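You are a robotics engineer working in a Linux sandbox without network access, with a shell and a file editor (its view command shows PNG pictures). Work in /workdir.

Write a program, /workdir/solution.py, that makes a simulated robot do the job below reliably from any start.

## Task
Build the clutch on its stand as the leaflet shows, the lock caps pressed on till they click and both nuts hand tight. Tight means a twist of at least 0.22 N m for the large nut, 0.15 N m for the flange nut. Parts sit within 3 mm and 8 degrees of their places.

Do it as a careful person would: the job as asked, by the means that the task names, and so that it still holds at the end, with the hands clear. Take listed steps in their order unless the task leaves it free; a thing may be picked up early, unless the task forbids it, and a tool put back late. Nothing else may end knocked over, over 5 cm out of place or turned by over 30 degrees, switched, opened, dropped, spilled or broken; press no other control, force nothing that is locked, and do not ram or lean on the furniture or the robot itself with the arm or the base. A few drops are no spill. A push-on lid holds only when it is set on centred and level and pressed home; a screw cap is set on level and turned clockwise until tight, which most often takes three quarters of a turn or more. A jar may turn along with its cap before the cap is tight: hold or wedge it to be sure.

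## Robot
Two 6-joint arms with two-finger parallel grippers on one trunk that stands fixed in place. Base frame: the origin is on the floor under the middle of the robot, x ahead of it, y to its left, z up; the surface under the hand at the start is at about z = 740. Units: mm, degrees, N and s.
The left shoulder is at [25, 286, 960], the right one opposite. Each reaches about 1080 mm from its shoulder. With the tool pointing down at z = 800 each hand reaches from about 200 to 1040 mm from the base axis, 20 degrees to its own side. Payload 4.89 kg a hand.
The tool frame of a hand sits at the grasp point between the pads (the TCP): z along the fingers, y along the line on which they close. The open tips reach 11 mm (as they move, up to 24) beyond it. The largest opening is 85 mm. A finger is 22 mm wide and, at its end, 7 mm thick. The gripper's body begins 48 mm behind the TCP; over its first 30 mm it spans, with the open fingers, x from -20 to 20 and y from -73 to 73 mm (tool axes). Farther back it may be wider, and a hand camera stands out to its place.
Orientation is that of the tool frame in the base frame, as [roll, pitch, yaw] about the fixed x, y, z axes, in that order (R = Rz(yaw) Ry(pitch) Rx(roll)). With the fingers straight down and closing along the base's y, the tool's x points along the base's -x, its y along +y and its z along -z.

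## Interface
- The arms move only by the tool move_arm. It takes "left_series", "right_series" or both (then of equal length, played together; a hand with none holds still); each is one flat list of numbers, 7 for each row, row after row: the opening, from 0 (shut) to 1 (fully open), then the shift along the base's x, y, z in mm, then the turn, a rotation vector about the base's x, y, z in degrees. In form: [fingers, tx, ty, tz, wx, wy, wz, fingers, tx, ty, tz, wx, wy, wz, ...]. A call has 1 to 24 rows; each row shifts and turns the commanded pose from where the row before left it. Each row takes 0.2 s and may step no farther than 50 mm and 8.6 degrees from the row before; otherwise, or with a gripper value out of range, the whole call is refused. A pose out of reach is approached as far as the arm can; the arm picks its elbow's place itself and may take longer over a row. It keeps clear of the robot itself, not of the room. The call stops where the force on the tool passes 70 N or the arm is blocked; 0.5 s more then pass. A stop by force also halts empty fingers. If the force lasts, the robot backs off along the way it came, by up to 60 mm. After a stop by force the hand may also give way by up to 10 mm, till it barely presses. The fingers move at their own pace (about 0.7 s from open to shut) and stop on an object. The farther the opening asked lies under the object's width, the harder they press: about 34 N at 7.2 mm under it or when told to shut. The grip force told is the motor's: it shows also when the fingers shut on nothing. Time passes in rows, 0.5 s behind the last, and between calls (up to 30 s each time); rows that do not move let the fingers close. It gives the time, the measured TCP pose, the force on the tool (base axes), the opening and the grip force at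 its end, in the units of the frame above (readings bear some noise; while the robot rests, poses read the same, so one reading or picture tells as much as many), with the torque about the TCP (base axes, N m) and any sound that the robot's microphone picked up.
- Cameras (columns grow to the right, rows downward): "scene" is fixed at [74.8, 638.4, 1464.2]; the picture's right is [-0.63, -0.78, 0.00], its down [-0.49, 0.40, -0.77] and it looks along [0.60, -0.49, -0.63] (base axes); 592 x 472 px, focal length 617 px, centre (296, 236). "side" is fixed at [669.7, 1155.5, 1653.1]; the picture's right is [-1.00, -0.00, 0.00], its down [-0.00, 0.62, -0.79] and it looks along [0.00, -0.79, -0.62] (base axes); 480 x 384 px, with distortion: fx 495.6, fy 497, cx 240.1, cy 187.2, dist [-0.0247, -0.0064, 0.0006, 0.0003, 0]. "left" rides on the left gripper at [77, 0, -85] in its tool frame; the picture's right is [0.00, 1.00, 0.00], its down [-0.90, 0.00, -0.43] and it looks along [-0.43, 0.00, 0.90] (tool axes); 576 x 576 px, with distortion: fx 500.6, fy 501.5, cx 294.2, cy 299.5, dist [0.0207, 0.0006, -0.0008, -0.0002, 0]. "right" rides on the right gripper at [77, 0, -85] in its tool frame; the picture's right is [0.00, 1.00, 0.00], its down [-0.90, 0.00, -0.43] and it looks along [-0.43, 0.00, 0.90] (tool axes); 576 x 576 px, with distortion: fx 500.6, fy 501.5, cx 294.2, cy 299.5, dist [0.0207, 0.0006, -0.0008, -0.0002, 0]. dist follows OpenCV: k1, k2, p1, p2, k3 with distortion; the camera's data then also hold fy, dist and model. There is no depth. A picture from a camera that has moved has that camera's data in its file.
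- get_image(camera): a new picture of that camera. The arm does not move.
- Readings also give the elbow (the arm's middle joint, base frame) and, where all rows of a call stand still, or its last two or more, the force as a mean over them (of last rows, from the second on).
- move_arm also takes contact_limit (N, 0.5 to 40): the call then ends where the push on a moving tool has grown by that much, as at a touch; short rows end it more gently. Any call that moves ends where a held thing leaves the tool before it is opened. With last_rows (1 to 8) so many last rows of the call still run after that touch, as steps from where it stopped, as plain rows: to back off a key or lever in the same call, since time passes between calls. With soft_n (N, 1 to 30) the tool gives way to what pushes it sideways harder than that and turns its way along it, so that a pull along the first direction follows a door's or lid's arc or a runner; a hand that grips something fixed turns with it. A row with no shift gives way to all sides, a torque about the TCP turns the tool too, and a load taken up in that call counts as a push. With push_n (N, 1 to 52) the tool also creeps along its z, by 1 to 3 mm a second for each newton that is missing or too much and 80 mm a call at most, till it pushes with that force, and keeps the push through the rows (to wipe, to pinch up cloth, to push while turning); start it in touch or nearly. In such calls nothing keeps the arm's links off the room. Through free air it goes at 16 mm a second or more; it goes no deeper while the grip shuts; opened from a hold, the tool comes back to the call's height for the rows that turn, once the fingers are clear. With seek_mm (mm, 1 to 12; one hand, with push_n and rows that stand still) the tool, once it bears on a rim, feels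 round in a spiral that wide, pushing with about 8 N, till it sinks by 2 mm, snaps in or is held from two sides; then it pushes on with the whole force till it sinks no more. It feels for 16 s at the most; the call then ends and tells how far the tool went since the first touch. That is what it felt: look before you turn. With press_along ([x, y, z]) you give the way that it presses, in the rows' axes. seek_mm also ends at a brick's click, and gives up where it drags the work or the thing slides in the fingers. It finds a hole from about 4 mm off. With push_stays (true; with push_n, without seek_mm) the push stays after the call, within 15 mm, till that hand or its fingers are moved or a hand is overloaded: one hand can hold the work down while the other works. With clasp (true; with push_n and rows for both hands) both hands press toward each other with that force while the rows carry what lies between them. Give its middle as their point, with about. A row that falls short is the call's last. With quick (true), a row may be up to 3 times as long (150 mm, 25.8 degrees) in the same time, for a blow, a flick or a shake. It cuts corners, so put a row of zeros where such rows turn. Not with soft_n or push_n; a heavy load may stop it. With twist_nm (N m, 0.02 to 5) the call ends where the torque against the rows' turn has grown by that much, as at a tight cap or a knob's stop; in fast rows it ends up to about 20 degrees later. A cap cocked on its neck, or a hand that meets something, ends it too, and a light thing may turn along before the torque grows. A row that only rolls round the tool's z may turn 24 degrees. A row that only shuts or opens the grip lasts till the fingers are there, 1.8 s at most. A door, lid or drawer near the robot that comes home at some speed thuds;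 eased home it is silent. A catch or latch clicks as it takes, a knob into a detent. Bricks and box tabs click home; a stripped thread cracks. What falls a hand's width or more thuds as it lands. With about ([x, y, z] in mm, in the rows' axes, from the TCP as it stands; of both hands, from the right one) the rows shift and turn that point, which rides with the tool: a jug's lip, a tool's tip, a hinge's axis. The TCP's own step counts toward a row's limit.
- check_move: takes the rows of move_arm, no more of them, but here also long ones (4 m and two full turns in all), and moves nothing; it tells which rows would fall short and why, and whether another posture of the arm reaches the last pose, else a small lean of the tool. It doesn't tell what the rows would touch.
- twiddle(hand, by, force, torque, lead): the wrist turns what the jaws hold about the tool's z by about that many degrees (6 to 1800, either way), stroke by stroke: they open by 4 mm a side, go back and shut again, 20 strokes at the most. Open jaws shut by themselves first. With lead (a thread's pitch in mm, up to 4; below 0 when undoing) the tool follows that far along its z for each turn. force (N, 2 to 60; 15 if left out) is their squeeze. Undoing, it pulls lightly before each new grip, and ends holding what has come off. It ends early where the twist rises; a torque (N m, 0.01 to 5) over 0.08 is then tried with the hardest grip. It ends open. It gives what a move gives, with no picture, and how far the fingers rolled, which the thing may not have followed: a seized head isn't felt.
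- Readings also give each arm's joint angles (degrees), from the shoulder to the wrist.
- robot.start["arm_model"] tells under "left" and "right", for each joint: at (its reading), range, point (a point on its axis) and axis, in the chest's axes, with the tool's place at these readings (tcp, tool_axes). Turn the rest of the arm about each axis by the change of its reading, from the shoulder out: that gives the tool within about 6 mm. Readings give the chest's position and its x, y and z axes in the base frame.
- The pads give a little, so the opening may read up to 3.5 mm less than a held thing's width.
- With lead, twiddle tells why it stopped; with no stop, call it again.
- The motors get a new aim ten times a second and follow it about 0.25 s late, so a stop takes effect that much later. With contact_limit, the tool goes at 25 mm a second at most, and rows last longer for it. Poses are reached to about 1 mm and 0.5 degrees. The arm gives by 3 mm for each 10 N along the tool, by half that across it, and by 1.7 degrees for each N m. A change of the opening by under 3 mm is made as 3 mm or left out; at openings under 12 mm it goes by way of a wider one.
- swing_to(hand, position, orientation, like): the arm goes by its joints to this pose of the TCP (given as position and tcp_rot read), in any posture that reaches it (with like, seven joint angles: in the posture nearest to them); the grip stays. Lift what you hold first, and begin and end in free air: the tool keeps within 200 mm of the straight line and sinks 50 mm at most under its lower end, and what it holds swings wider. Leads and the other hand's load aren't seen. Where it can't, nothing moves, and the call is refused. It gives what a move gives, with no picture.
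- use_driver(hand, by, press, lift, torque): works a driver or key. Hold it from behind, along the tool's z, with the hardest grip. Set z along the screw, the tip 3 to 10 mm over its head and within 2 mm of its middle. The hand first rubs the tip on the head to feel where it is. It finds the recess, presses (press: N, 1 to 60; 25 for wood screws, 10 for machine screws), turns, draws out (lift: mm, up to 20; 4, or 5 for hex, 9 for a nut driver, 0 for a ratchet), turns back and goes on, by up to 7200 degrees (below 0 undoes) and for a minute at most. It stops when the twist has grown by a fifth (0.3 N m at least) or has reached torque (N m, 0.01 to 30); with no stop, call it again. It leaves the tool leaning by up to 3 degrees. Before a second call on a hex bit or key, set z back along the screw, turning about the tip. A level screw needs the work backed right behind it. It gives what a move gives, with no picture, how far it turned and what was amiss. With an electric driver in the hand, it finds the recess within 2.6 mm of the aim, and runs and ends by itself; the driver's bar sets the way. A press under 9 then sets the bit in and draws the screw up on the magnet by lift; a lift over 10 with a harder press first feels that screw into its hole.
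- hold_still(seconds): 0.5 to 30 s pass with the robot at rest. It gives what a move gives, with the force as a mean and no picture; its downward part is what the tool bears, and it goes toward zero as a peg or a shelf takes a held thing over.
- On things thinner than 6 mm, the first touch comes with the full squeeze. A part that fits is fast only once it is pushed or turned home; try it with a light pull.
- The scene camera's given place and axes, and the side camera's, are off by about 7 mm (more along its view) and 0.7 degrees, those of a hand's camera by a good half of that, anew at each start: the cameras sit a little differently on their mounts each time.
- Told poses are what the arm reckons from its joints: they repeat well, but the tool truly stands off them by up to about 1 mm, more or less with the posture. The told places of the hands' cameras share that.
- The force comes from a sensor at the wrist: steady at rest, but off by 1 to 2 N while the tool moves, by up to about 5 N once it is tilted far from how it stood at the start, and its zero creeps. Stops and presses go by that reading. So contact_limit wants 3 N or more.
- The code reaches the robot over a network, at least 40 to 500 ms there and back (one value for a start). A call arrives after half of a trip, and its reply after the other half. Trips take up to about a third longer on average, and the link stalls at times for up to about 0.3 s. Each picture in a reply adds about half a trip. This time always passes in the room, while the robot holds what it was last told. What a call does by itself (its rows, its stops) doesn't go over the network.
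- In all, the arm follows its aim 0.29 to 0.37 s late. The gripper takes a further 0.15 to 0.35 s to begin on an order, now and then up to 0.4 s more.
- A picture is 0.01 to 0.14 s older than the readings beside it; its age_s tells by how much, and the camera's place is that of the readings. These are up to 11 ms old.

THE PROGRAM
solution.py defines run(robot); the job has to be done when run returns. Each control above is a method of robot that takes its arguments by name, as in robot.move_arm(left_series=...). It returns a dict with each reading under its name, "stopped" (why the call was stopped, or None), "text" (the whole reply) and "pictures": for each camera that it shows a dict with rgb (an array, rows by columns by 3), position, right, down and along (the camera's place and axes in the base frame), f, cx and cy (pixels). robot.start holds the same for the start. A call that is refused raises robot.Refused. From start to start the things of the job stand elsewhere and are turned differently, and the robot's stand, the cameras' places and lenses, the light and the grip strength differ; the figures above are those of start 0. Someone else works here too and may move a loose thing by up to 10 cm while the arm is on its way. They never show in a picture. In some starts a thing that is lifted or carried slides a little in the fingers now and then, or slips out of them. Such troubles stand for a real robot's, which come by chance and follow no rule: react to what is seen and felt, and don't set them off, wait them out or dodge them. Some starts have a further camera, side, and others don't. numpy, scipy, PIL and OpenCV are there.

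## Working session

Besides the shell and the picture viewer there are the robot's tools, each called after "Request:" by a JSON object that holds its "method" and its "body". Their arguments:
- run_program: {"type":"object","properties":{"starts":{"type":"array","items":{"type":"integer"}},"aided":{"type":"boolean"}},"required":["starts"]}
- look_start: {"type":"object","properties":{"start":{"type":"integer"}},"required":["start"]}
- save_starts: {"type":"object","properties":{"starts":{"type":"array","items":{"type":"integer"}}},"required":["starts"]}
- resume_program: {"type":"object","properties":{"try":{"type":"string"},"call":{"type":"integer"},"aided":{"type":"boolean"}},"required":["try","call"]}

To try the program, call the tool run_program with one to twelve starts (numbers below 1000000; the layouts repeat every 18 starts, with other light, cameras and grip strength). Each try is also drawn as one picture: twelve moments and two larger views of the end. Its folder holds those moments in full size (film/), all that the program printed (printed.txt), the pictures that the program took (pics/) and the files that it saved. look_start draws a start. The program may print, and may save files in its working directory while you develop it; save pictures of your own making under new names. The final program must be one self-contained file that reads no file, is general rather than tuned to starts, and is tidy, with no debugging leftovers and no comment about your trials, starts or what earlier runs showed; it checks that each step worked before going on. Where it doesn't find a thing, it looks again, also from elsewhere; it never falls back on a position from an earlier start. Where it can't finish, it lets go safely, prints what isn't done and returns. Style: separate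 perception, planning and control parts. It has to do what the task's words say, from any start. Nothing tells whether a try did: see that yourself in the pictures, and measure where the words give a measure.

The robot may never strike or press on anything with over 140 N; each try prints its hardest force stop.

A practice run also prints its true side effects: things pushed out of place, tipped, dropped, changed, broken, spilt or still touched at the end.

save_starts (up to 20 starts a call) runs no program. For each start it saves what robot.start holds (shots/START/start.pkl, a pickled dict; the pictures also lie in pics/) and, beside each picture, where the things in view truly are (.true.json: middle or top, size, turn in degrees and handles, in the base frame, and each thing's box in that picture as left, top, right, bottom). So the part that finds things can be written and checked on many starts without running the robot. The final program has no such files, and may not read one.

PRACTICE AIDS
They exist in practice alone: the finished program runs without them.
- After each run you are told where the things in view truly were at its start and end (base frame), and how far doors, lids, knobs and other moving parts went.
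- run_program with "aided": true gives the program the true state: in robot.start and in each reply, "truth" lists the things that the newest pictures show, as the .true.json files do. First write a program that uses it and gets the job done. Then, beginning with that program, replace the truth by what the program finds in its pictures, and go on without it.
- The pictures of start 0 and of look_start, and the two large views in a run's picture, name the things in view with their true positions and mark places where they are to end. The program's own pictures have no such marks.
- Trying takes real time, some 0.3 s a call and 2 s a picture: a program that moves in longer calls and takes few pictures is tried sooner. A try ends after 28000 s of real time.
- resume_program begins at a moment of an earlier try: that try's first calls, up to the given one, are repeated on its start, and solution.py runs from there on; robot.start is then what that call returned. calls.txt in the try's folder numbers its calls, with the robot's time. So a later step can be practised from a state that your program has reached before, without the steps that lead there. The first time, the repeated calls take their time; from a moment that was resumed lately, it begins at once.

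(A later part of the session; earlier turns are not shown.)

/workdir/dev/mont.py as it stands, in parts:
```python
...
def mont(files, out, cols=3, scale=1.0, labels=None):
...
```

```bash
cd /workdir && ls && cat dev/base0.py && cat dev/mont.py
```

```text
data
dev
pics
runs
shots
solution.py
start0
view
import numpy as np, cv2, time, pickle, os
from scipy.spatial.transform import Rotation as Rot
DOWN = np.diag([-1.0, 1.0, -1.0])
def rz(a): return Rot.from_euler('z', a, degrees=True).as_matrix()
def ry(a): return Rot.from_euler('y', a, degrees=True).as_matrix()
def rx(a): return Rot.from_euler('x', a, degrees=True).as_matrix()
CAMP = np.array([77.0, 0, -85.0])
def split(R):
    z=R[:,2]; ax=np.cross([0,0,-1],z); n=np.linalg.norm(ax)
    t=ax/n*np.degrees(np.arctan2(n,-z[2])) if n>1e-9 else np.zeros(3)
    Y=Rot.from_rotvec(-t,degrees=True).as_matrix()@R@DOWN.T
    return np.degrees(np.arctan2(Y[1,0],Y[0,0])), t
class Arm:
    def __init__(s, robot, side):
        s.robot, s.side = robot, side
        s.take(robot.start); s.p, s.R = s.mp.copy(), s.mR.copy(); s.g = robot.start[side+'_grip_width']/85
        s.g=min(1,max(0,s.g))
    def take(s, r):
        s.r = r
        s.mp = np.array(r[s.side+'_position'], float)
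        s.mR = Rot.from_euler('xyz', r[s.side+'_tcp_rot'], degrees=True).as_matrix()
        s.F=np.array(r[s.side+'_wrist_force']); s.T=np.array(r[s.side+'_torque']); s.w=r[s.side+'_grip_width']
    def rows(s, rows, **kw):
        r = s.robot.move_arm(**{s.side+'_series': [float(x) for row in rows for x in row]}, **kw)
        s.take(r)
        return r
    def go(s, p=None, R=None, g=None, step=40, ang=8, **kw):
        p = s.p if p is None else np.array(p, float); R = s.R if R is None else R
        if g is not None: s.g = g/85
        d = p-s.p
        y0,t0=split(s.R); y1,t1=split(R)
        n = max(1, int(np.ceil(max(np.linalg.norm(d)/step, np.hypot(y1-y0,np.linalg.norm(t1-t0))*1.02/ang))))
        while True:
            Rs=[Rot.from_rotvec(t0+(t1-t0)*k/n,degrees=True).as_matrix()@rz(y0+(y1-y0)*k/n)@DOWN for k in range(n+1)]
            rows = [[s.g, *(d/n), *Rot.from_matrix(Rs[k+1]@Rs[k].T).as_rotvec(degrees=True)] for k in range(n)]
            if max(np.linalg.norm(r[4:]) for r in rows)<8.5: break
            n+=1
        for i in range(0, n, 24):
            r = s.rows(rows[i:i+24], **kw)
            if r['stopped']:
                s.p, s.R = s.mp.copy(), s.mR.copy(); print('stopped', r['stopped']); return r
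        s.p, s.R = p, R
        if np.linalg.norm(s.mp-p)>4:
            print('short', s.side, p.round(), s.mp, r['text'][-200:]); s.p, s.R = s.mp.copy(), s.mR.copy()
        return r
    def pic(s):
        return s.robot.get_image(camera=s.side)
import sys, cv2, numpy as np
def mont(files, out, cols=3, scale=1.0, labels=None):
    ims=[cv2.imread(f) if isinstance(f,str) else f for f in files]
    ims=[cv2.resize(i,None,fx=scale,fy=scale,interpolation=cv2.INTER_AREA if scale<1 else cv2.INTER_CUBIC) for i in ims]
    h=max(i.shape[0] for i in ims); w=max(i.shape[1] for i in ims)
    rows=(len(ims)+cols-1)//cols
    M=np.zeros((rows*h,cols*w,3),np.uint8)
    for k,i in enumerate(ims):
        r,c=divmod(k,cols); M[r*h:r*h+i.shape[0],c*w:c*w+i.shape[1]]=i
        lab=labels[k] if labels else (files[k][-28:] if isinstance(files[k],str) else str(k))
        cv2.putText(M,lab,(c*w+3,r*h+12),0,0.4,(0,0,0),3);cv2.putText(M,lab,(c*w+3,r*h+12),0,0.4,(0,255,255),1)
    cv2.imwrite(out,M)
if __name__=='__main__':
    mont(sys.argv[4:],sys.argv[1],int(sys.argv[2]),float(sys.argv[3]))
```

View /workdir/start0/pics/000_scene.png

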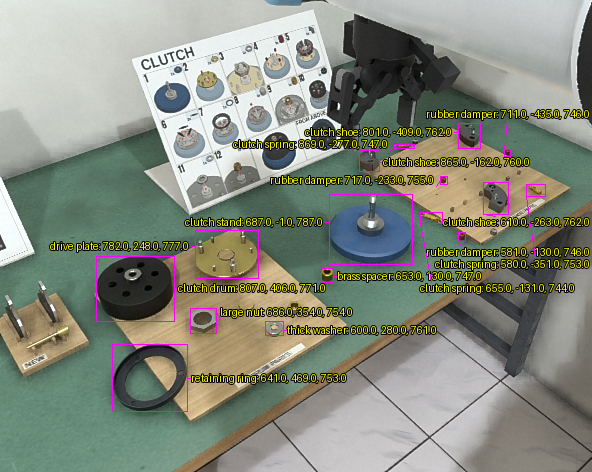

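```bash
cd /workdir && ls runs runs/003_start0/pics view dev data && cat dev/m0.py && cat dev/ba.py && cat shots/0/*.true.json | head -c 3000; ls shots/0 shots/0/pics
```

```text
data:
close0.pkl
survey0.pkl
survey1.pkl
survey10.pkl
survey11.pkl
survey12.pkl
survey13.pkl
survey14.pkl
survey15.pkl
survey16.pkl
survey17.pkl
survey2.pkl
survey3.pkl
survey4.pkl
survey5.pkl
survey6.pkl
survey7.pkl
survey8.pkl
survey9.pkl

dev:
ba.py
base0.py
m0.py
mont.py
mosaic0.py
mount0.pkl
showlog.py

runs:
002_start0
003_start0
004_start0
005_start0
006_start0
006_start1
006_start2
007_start10
007_start11
007_start12
007_start13
007_start14
007_start3
007_start4
007_start5
007_start6
007_start7
007_start8
007_start9
008_start15
008_start16
008_start17
009_start18
010_start18

runs/003_start0/pics:
000_left.json
000_left.png
000_right.json
000_right.png
000_scene.json
000_scene.png
000_side.json
000_side.png
003_left.json
003_left.png
007_left.json
007_left.png
013_right.json
013_right.png
017_right.json
017_right.png
020_right.json
020_right.png
024_right.json
024_right.png

view:
a.png
b.png
c.png
import pickle,numpy as np,cv2,sys
sys.path.insert(0,'/workdir/dev')
from mont import mont
from scipy.spatial.transform import Rotation as Rot
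np.set_printoptions(precision=2,suppress=True,linewidth=200)
log=pickle.load(open('/workdir/runs/005_start0/log.pkl','rb'))
MT=pickle.load(open('/workdir/dev/mount0.pkl','rb'))
class V:
    def __init__(s,e):
        p=e['pic'];x=MT[e['side']];C=np.stack([p['right'],p['down'],p['along']],1)
        s.R=C@Rot.from_rotvec(x[3:],degrees=True).as_matrix();s.o=p['position']+C@x[:3];s.rgb=p['rgb']
        s.K=np.array([[p['f'],0,p['cx']],[0,p['fy'],p['cy']],[0,0,1]]);s.d=np.array(p['dist']);s.e=e
    def proj(s,P):
        q=(P.reshape(-1,3)-s.o)@s.R
        return cv2.projectPoints(q,np.zeros(3),np.zeros(3),s.K,s.d)[0].reshape(*P.shape[:-1],2)
def views(n,side=None): return [V(e) for e in log if e['name']==n and side in (None,e['side'])]
def plane(v,c,ax,ay,half,N=800,grid=5):
    t=(np.arange(N)-N/2)*2*half/N
    P=np.array(c,float)+t[None,:,None]*np.array(ax)-t[:,None,None]*np.array(ay)
    uv=v.proj(P).astype(np.float32)
    im=cv2.remap(v.rgb,uv[...,0],uv[...,1],cv2.INTER_CUBIC)[:,:,::-1].copy()
    o=im.copy()
    for g in np.arange(-int(half/grid),int(half/grid)+1)*grid:
        k=int(round(N/2+g*N/2/half));cv2.line(o,(k,0),(k,N),(255,255,0),1);cv2.line(o,(0,k),(N,k),(255,255,0),1)
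    im=cv2.addWeighted(im,.75,o,.25,0)
    for g in np.arange(-int(half/grid),int(half/grid)+1)*grid:
        k=int(round(N/2+g*N/2/half));cv2.putText(im,'%d'%g,(k-8,N-4),0,.4,(0,0,255));cv2.putText(im,'%d'%-g,(0,k+4),0,.4,(0,0,255))
    return im
def side(v,c,half,**k):
    d=np.array(c)-v.o;ax=np.cross(d,[0,0,1]);ax/=np.linalg.norm(ax)
    return plane(v,c,ax,[0,0,1],half,**k)
def top(v,c,half,**k): return plane(v,c,[1,0,0],[0,1,0],half,**k)
from scipy.optimize import least_squares
def grad(v):
    if not hasattr(v,'gx'):
        im=cv2.GaussianBlur(v.rgb.astype(np.float32),(0,0),.7)
        v.gx=cv2.Scharr(im,-1,1,0)/32;v.gy=cv2.Scharr(im,-1,0,1)/32
def search(v,uv,n,L):
    grad(v);t=np.arange(-L,L+.01,.25)
    q=(uv[:,None]+n[:,None]*t[None,:,None]).astype(np.float32)
    gx=cv2.remap(v.gx,q[...,0],q[...,1],cv2.INTER_CUBIC);gy=cv2.remap(v.gy,q[...,0],q[...,1],cv2.INTER_CUBIC)
    s=np.linalg.norm(gx*n[:,None,0,None]+gy*n[:,None,1,None],axis=2)
    c=np.linalg.norm(gx*n[:,None,1,None]-gy*n[:,None,0,None],axis=2)
    k=s.argmax(1);i=np.arange(len(k));ok=(k>0)&(k<len(t)-1)&(s[i,k]>5)&(c[i,k]<.4*s[i,k])
    return uv+n*t[k][:,None],ok
def fitcurve(vs,f,x,Ls=(5,4,3,2,1.5,1.5),name=''):
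    x=np.array(x,float)
    for L in Ls:
        D=[]
        for v in vs:
            uv=v.proj(f(x));tg=np.gradient(uv,axis=0);n=tg[:,::-1]*[1,-1];n/=np.linalg.norm(n,axis=1)[:,None]
            q,ok=search(v,uv,n,L);D.append((q,n,ok))
        res=lambda x:np.concatenate([((v.proj(f(x))-q)*n).sum(1)[ok] for v,(q,n,ok) in zip(vs,D)])
        x=least_squares(res,x,loss='cauchy',f_scale=L/4).x
    r=res(x);print(name,x,'n',round(len(r)/len(vs)/len(uv),2),'med',np.median(abs(r)).round(2));return x
A=np.linspace(0,2*np.pi,90,endpoint=False)
def circ(x):
    P=np.c_[x[3]*np.cos(A),x[3]*np.sin(A),0*A]
    if len(x)>4: P=Rot.from_rotvec([x[4],x[5],0],degrees=True).apply(P)
    return P+x[:3]
def onz(v,u,z):
    n=cv2.undistortPoints(np.array([[u]],float),v.K,v.d)[0,0];d=v.R@[*n,1];return v.o+d*(z-v.o[2])/d[2]
import pickle,numpy as np,cv2,sys,itertools
from scipy.spatial.transform import Rotation as Rot
from scipy.optimize import least_squares
np.set_printoptions(precision=3,suppress=True,linewidth=200)
log=pickle.load(open('runs/005_start0/log.pkl','rb'))
sift=cv2.SIFT_create(contrastThreshold=0.012)
def K(p): return np.array([[p['f'],0,p['cx']],[0,p['fy'],p['cy']],[0,0,1]])
out={}
for side in ('left','right'):
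    E=[e for e in log if e['side']==side]; E=[E[0]]+[e for e in E if e['name']!='fingers']
    for e in E:
        p=e['pic'];g=cv2.cvtColor(p['rgb'],cv2.COLOR_RGB2GRAY)
        m=np.full(g.shape,255,np.uint8);m[370:,:150]=0;m[370:,435:]=0
        k,d=sift.detectAndCompute(g,m);e['uv']=np.array([q.pt for q in k]);e['d']=d
        n=cv2.undistortPoints(e['uv'][:,None],K(p),np.array(p['dist']))[:,0]
        e['n']=np.c_[n,np.ones(len(n))]
        e['C']=np.stack([p['right'],p['down'],p['along']],1);e['o']=np.array(p['position'])
    M=[]
    for i,j in itertools.combinations(range(len(E)),2):
        a,b=E[i],E[j]
        if np.linalg.norm(a['o']-b['o'])>400 or np.linalg.norm(a['o']-b['o'])<20: continue
        mm=[m for m,n in cv2.BFMatcher().knnMatch(a['d'],b['d'],k=2) if m.distance<0.7*n.distance]
        for m in mm: M.append((i,j,*a['n'][m.queryIdx],*b['n'][m.trainIdx]))
    M=np.array(M);I=M[:,0].astype(int);J=M[:,1].astype(int)
    C=np.array([e['C'] for e in E]);O=np.array([e['o'] for e in E])
    def res(x):
        Cc=C@Rot.from_rotvec(x[3:6],degrees=True).as_matrix();Oc=O+C@x[:3]
        s=np.array([1+x[6]/100,1+x[6]/100,1]) if len(x)>6 else 1
        a=np.einsum('nij,nj->ni',Cc[I],M[:,2:5]*s);b=np.einsum('nij,nj->ni',Cc[J],M[:,5:8]*s);t=Oc[J]-Oc[I]
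        na=np.cross(t,a);nb=np.cross(t,b)
        return 500*np.sum(na*b,1)/np.sqrt((na**2).sum(1)+(nb**2).sum(1))
    x=np.zeros(6)
    for sc in (8,3,1,0.5):
        x=least_squares(res,x,loss='cauchy',f_scale=sc).x
    r=res(x);print(side,len(M),x,(abs(r)<2).mean(),np.median(abs(r[abs(r)<3])))
    out[side]=x
    x=least_squares(res,np.r_[x,0],loss='cauchy',f_scale=.5).x
    r=res(x);print(side,len(M),x,(abs(r)<2).mean(),np.median(abs(r[abs(r)<3])))
pickle.dump(out,open('dev/mount0.pkl','wb'))
shots/0:
pics
start.pkl

shots/0/pics:
000_left.json
000_left.png
000_left.true.json
000_right.json
000_right.png
000_right.true.json
000_scene.json
000_scene.png
000_scene.true.json
000_side.json
000_side.png
000_side.true.jsoncat: 'shots/0/*.true.json': No such file or directory
```

```bash
cd /workdir && python3 -c "
import pickle,json
s=pickle.load(open('shots/0/start.pkl','rb'))
print(s.keys())
print(json.dumps(s['arm_model'],indent=None)[:3500])
print(s['text'][:1500])
for k,v in s['pictures'].items(): print(k,{a:(b if a!='rgb' else b.shape) for a,b in v.items()})
"
```

```text
dict_keys(['stopped', 'text', 'clock', 'left_position', 'left_tcp_rot', 'left_wrist_force', 'left_torque', 'left_grip_width', 'left_finger_force', 'left_joint angles', 'left_elbow', 'right_position', 'right_tcp_rot', 'right_wrist_force', 'right_torque', 'right_grip_width', 'right_finger_force', 'right_joint angles', 'right_elbow', 'chest position', 'chest axes', 'pictures', 'arm_model'])
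{"left": {"at": [14.54, 5.47, 0.0, 92.6, 98.14, 89.96, 14.6], "range": [[-170.0, 170.0], [-95.0, 112.0], [0.0, 0.0], [2.0, 164.0], [-66.0, 273.0], [-170.0, 170.0], [-175.0, 175.0]], "point": [[60.0, 420.0, 0.0], [25.4, 286.4, 0.0], [25.4, 286.4, 0.0], [97.5, 403.0, 423.1], [473.2, 305.6, 368.0], [441.3, 182.7, 368.0], [538.2, 157.4, 268.1]], "axis": [[0.0, 0.0, -1.0], [0.2511, 0.968, 0.0], [0.0, 0.0, 0.0], [0.2511, 0.968, 0.0], [-0.2511, -0.968, 0.0], [0.968, -0.2511, 0.0011], [-0.0009, 0.001, 1.0]], "slides": [false, false, false, false, false, false, false], "tcp": [538.3, 157.3, 126.1], "tool_axes": [[-1.0, -0.0009, -0.0009], [-0.0009, 1.0, -0.001], [0.0009, -0.001, -1.0]]}, "right": {"at": [-1.88, 14.91, 0.0, 79.43, 94.37, 90.01, -1.88], "range": [[-170.0, 170.0], [-95.0, 112.0], [0.0, 0.0], [2.0, 164.0], [-66.0, 273.0], [-170.0, 170.0], [-175.0, 175.0]], "point": [[60.0, -420.0, 0.0], [64.5, -282.1, 0.0], [64.5, -282.1, 0.0], [169.5, -416.6, 410.7], [560.2, -429.5, 381.0], [564.3, -302.5, 381.0], [664.3, -305.8, 281.1]], "axis": [[0.0, 0.0, 1.0], [0.0329, 0.9995, 0.0], [0.0, 0.0, 0.0], [0.0329, 0.9995, 0.0], [-0.0329, -0.9995, 0.0], [-0.9995, 0.0329, -0.0005], [0.0005, -0.0002, -1.0]], "slides": [false, false, false, false, false, false, false], "tcp": [664.4, -305.9, 139.0], "tool_axes": [[-1.0, 0.0001, -0.0005], [0.0001, 1.0, -0.0002], [0.0005, -0.0002, -1.0]]}}
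clock: 0.0
left_position: [538.3, 157.4, 1086.1]
left_tcp_rot: [-179.9, 0.1, -179.9]
left_wrist_force: [0.0, 0.0, 0.0]
left_torque: [0.0, 0.0, 0.0]
left_grip_width: 85.0
left_finger_force: 0.0
left_joint angles: [14.5, 5.5, 0.0, 92.6, 98.1, 90.0, 14.6]
left_elbow: [97.1, 403.1, 1383.1]
right_position: [664.6, -305.9, 1099.0]
right_tcp_rot: [-180.0, 0.0, 180.0]
right_wrist_force: [0.0, 0.0, 0.0]
right_torque: [0.0, 0.0, 0.0]
right_grip_width: 85.0
right_finger_force: 0.1
right_joint angles: [-1.9, 14.9, 0.0, 79.4, 94.4, 90.0, -1.9]
right_elbow: [168.9, -417.1, 1371.0]
chest position: [0.1, -0.0, 960.0]
chest axes: [[1.0, 0.0, 0.0], [0.0, 1.0, 0.0], [0.0, 0.0, 1.0]]
scene {'position': array([  74.8,  638.4, 1464.2]), 'right': array([-0.6287, -0.7776,  0.    ]), 'down': array([-0.4927,  0.3983, -0.7737]), 'along': array([ 0.6017, -0.4864, -0.6336]), 'f': 616.8, 'cx': 296.0, 'cy': 236.0, 'age_s': 0.026, 'rgb': (472, 592, 3)}
right {'position': array([ 587.8, -306.1, 1183.3]), 'right': array([ 1.e-03,  1.e+00, -2.e-04]), 'down': array([ 9.027e-01, -8.000e-04,  4.302e-01]), 'along': array([ 4.302e-01, -6.000e-04, -9.027e-01]), 'f': 500.6, 'cx': 294.2, 'cy': 299.5, 'fy': 501.5, 'dist': array([ 0.0207,  0.0006, -0.0008, -0.0002,  0.    ]), 'model': 'radial', 'age_s': 0.036, 'rgb': (576, 576, 3)}
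left {'position': array([ 462. ,  157.4, 1170.5]), 'right': array([ 4.e-04,  1.e+00, -5.e-04]), 'down': array([ 0.9026, -0.    ,  0.4305]), 'along': array([ 4.305e-01, -6.000e-04, -9.026e-01]), 'f': 500.6, 'cx': 294.2, 'cy': 299.5, 'fy': 501.5, 'dist': array([ 0.0207,  0.0006, -0.0008, -0.0002,  0.    ]), 'model': 'radial', 'age_s': 0.048, 'rgb': (576, 576, 3)}
side {'position': array([ 669.7, 1155.5, 1653.1]), 'right': array([-1.    , -0.0044,  0.    ]), 'down': array([-0.0027,  0.6174, -0.7867]), 'along': array([ 0.0035, -0.7867, -0.6174]), 'f': 495.6, 'cx': 240.1, 'cy': 187.2, 'fy': 497.0, 'dist': array([-0.0247, -0.0064,  0.0006,  0.0003,  0.    ]), 'model': 'radial', 'age_s': 0.035, 'rgb': (384, 480, 3)}
```

```bash
cd /workdir && python3 dev/mont.py view/a.png 2 1.6 runs/003_start0/pics/017_right.png runs/003_start0/pics/020_right.png runs/003_start0/pics/024_right.png runs/003_start0/pics/007_left.png; cat shots/0/pics/000_scene.true.json | head -c 1800
```

```text
{"time_s": 0.0, "things": [{"name": "clutch stand", "centre": [687.0, -1.0, 787.0], "size": [150.0, 150.0, 94.0], "yaw": -152.0, "tilt": 0, "foot_top_z": [740.0, 833.0], "box": [329, 194, 412, 264]}, {"name": "drive plate", "centre": [782.0, 248.0, 777.0], "size": [108.0, 108.0, 28.0], "yaw": -90.0, "tilt": 0, "foot_top_z": [763.0, 791.0], "box": [195, 230, 258, 278]}, {"name": "clutch drum", "centre": [807.0, 406.0, 771.0], "size": [118.0, 118.0, 45.0], "yaw": -166.0, "tilt": 0, "foot_top_z": [749.0, 794.0], "box": [96, 256, 174, 321]}, {"name": "retaining ring", "centre": [641.0, 469.0, 753.0], "size": [105.0, 105.0, 10.0], "yaw": 105.0, "tilt": 9, "foot_top_z": [738.0, 767.0], "box": [112, 344, 187, 411]}, {"name": "brass spacer", "centre": [653.0, 130.0, 747.0], "size": [20.0, 20.0, 14.0], "yaw":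 169.0, "tilt": 0, "foot_top_z": [740.0, 754.0], "box": [321, 268, 333, 282]}, {"name": "thick washer", "centre": [600.0, 280.0, 761.0], "size": [26.0, 26.0, 3.0], "yaw": -90.0, "tilt": 0, "foot_top_z": [760.0, 763.0], "box": [265, 321, 283, 335]}, {"name": "clutch shoe", "centre": [865.0, -162.0, 760.0], "size": [39.0, 85.0, 27.0], "yaw": 56.0, "tilt": 13, "foot_top_z": [737.0, 784.0], "box": [359, 150, 379, 171]}, {"name": "rubber damper", "centre": [581.0, -130.0, 746.0], "size": [12.0, 12.0, 12.0], "yaw": 93.0, "tilt": 0, "foot_top_z": [740.0, 752.0], "box": [458, 232, 465, 241]}, {"name": "clutch spring", "centre": [580.0, -351.0, 753.0], "size": [46.0, 9.0, 9.0], "yaw": 173.0, "tilt": 0, "foot_top_z": [749.0, 758.0], "box": [526, 184, 545, 196]}, {"name": "clutch shoe", "centre": [610.0, -263.0, 762.0], "size": [39.0, 85.0, 27.0], "yaw": -126.0, "tilt": 0, "foot_top_z": [749.0, 776.0], "box": [483, 182, 508, 214]}, {"name": "rubber damper", "centre": [717.0, -233.0, 75
```

View /workdir/view/a.png

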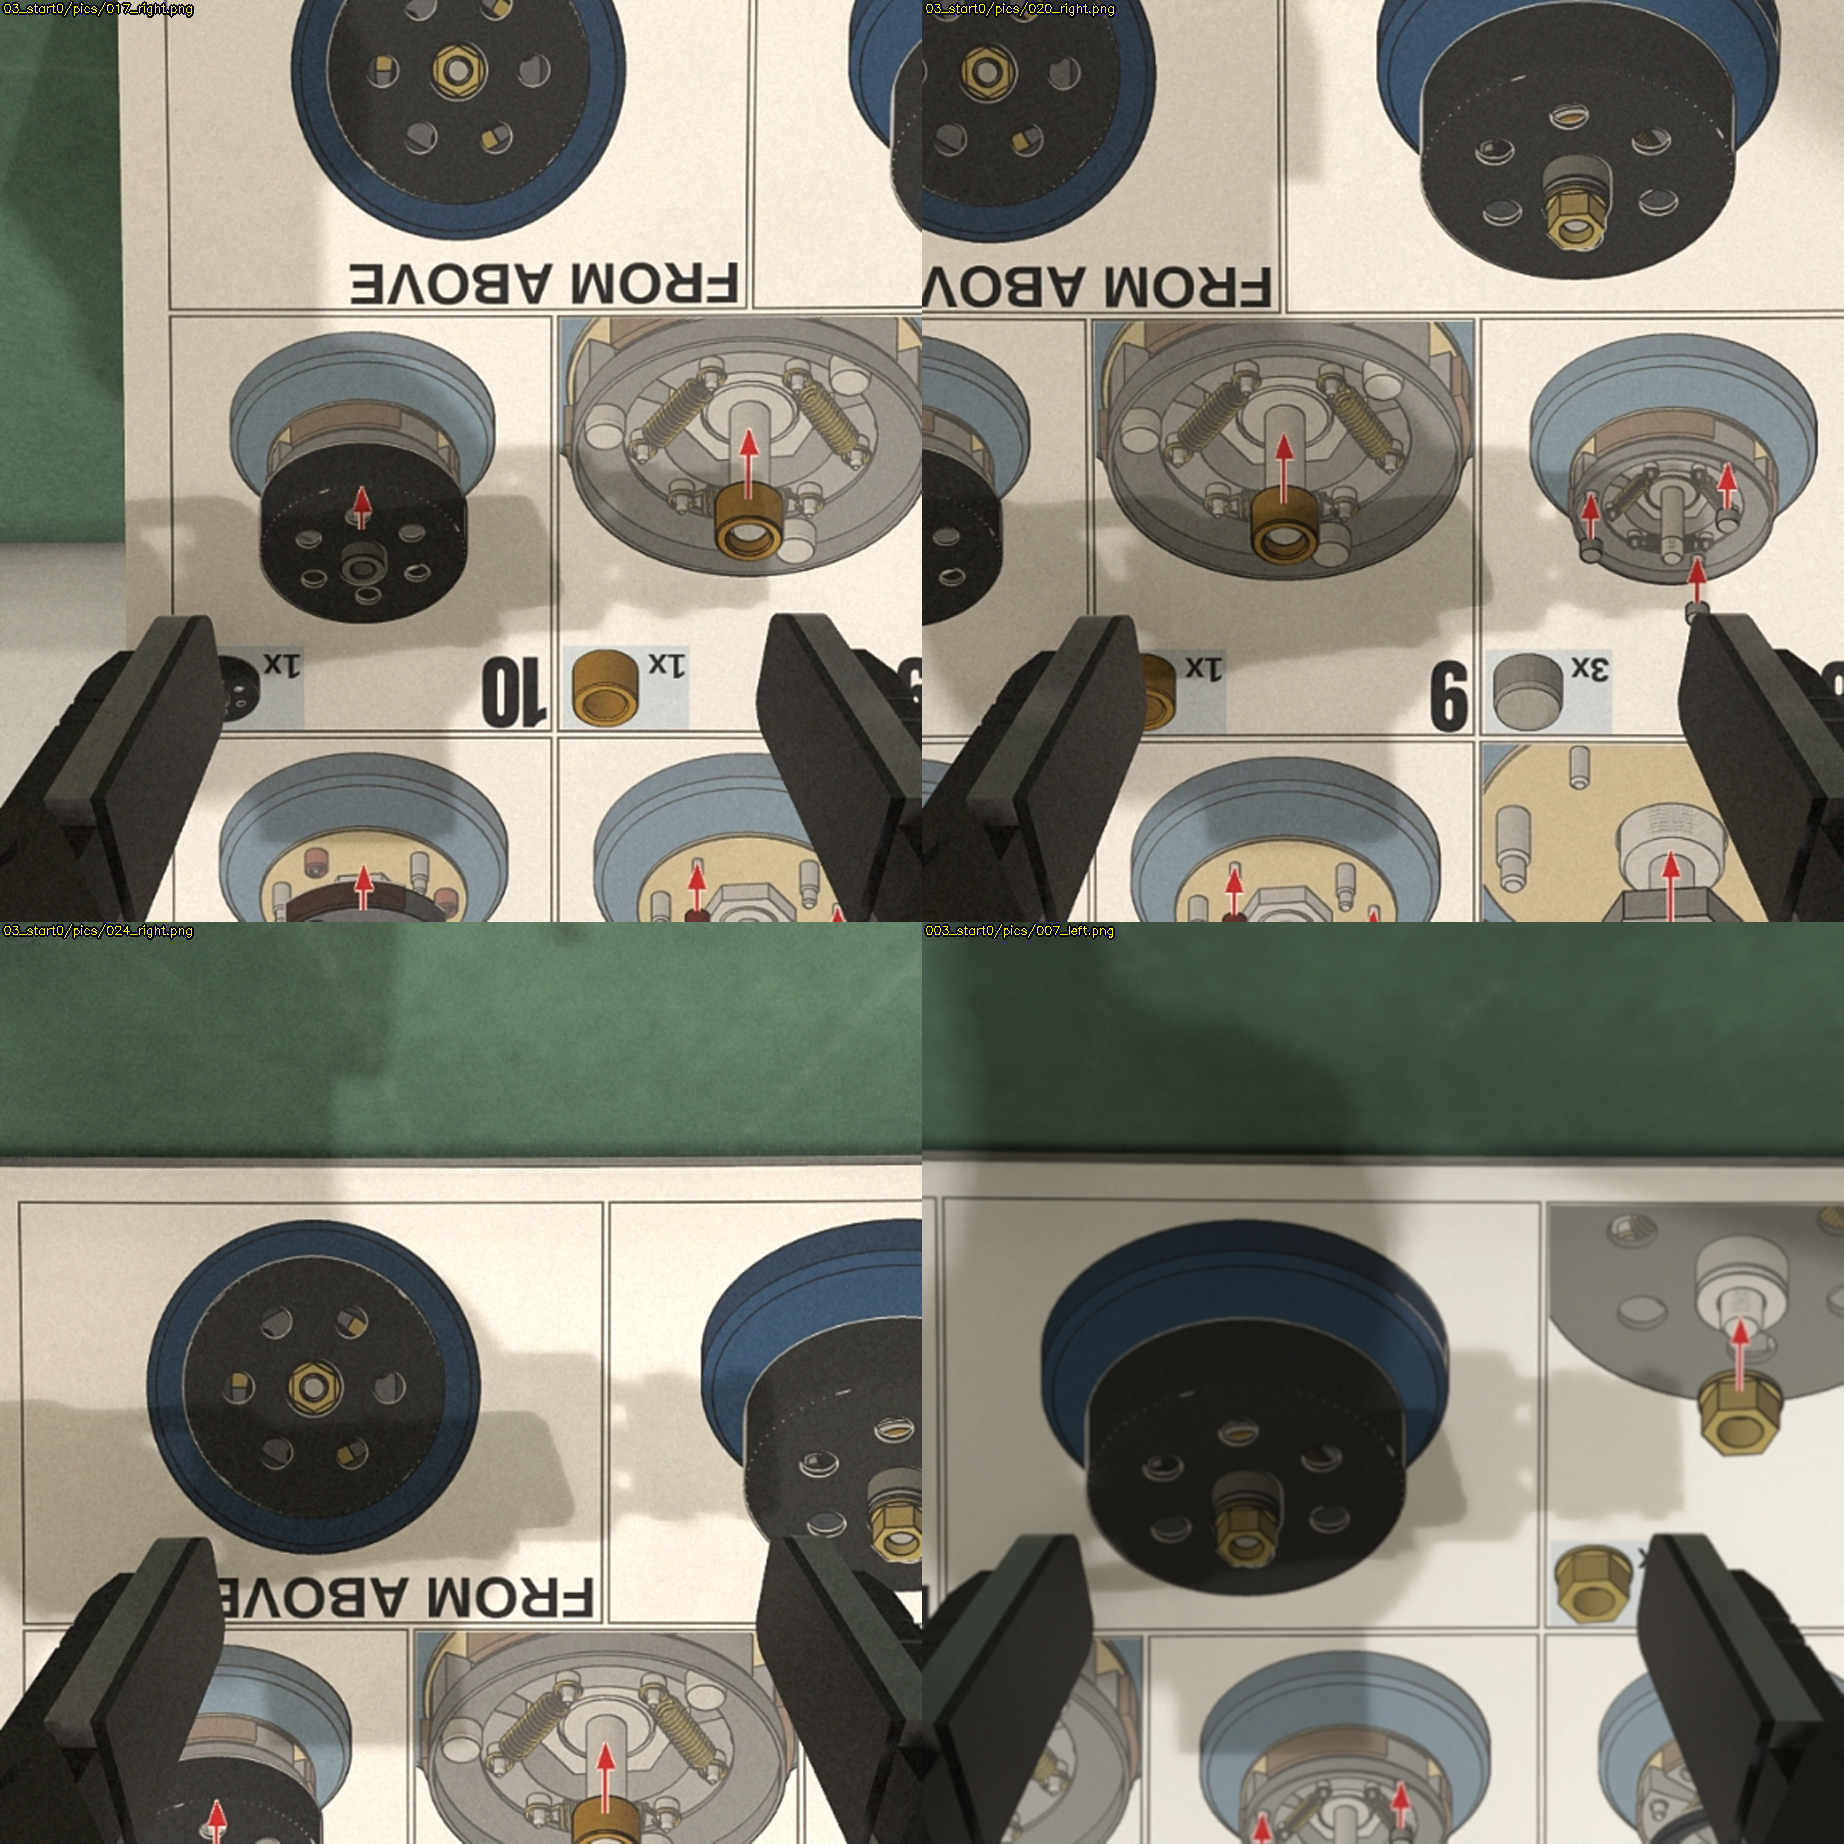

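```bash
cd /workdir && python3 -c "
import pickle,sys
sys.path.insert(0,'dev')
from mont import mont
L=pickle.load(open('data/survey11.pkl','rb'))
for e in L: print(e['side'],e['name'],e['aim'],e['pic']['position'])
mont([e['pic']['rgb'][:,:,::-1] for e in L],'view/a.png',6,0.55,[e['side']+e['name'] for e in L])
L=pickle.load(open('data/close0.pkl','rb'))
seen={}
for e in L: seen.setdefault(e['name'],[]).append(e)
print({k:len(v) for k,v in seen.items()})
mont([v[0]['pic']['rgb'][:,:,::-1] for v in seen.values()],'view/b.png',5,0.68,list(seen))
"
```

```text
left over [580 240 740] [ 491.7  240.2 1211.4]
left over [860 240 740] [ 691.2  240.7 1188.9]
left survey [756. 384. 745.] [ 694.8  384.6 1068.8]
left survey [536. 384. 745.] [ 474.5  384.  1068.1]
left survey [536. 244. 745.] [ 474.9  243.9 1068.8]
left survey [756. 244. 745.] [ 695.2  244.8 1068.6]
left stand [707.  64. 800.] [703.9  63.7 989.4]
left stand [707.  64. 800.] [571.4  64.4 933.3]
left stand [707.  64. 800.] [734.8 141.2 970.1]
left stand [707.  64. 800.] [624.3  64.2 971.9]
left stand [707.  64. 800.] [735.  -12.4 970.3]
right over [ 580 -240  740] [ 492.6 -239.3 1210.9]
right over [ 860 -240  740] [ 692.6 -239.5 1188.7]
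right survey [ 756.         -343.55555556  745.        ] [ 695.3 -343.9 1068.5]
right survey [ 536.         -343.55555556  745.        ] [ 475.2 -343.1 1068.2]
right survey [ 536.         -203.55555556  745.        ] [ 475.7 -203.  1068.8]
right survey [ 756.         -203.55555556  745.        ] [ 696.  -203.7 1068.8]
right stand [707.  64. 800.] [703.2  29.7 999. ]
right stand [707.  64. 800.] [572.2  64.7 932.7]
right stand [707.  64. 800.] [734.1 141.1 970.2]
right stand [707.  64. 800.] [624.4  64.8 969.8]
right stand [707.  64. 800.] [735.3 -12.  971.5]
{'fingers': 14, 'stand': 14, 'spacer': 7, 'flange': 7, 'washer': 7, 'nut': 7, 'plate': 7, 'drum': 7, 'ring': 7, 'shoe': 7, 'spring': 7, 'damper': 7, 'cap': 7, 'spring2': 5}
```

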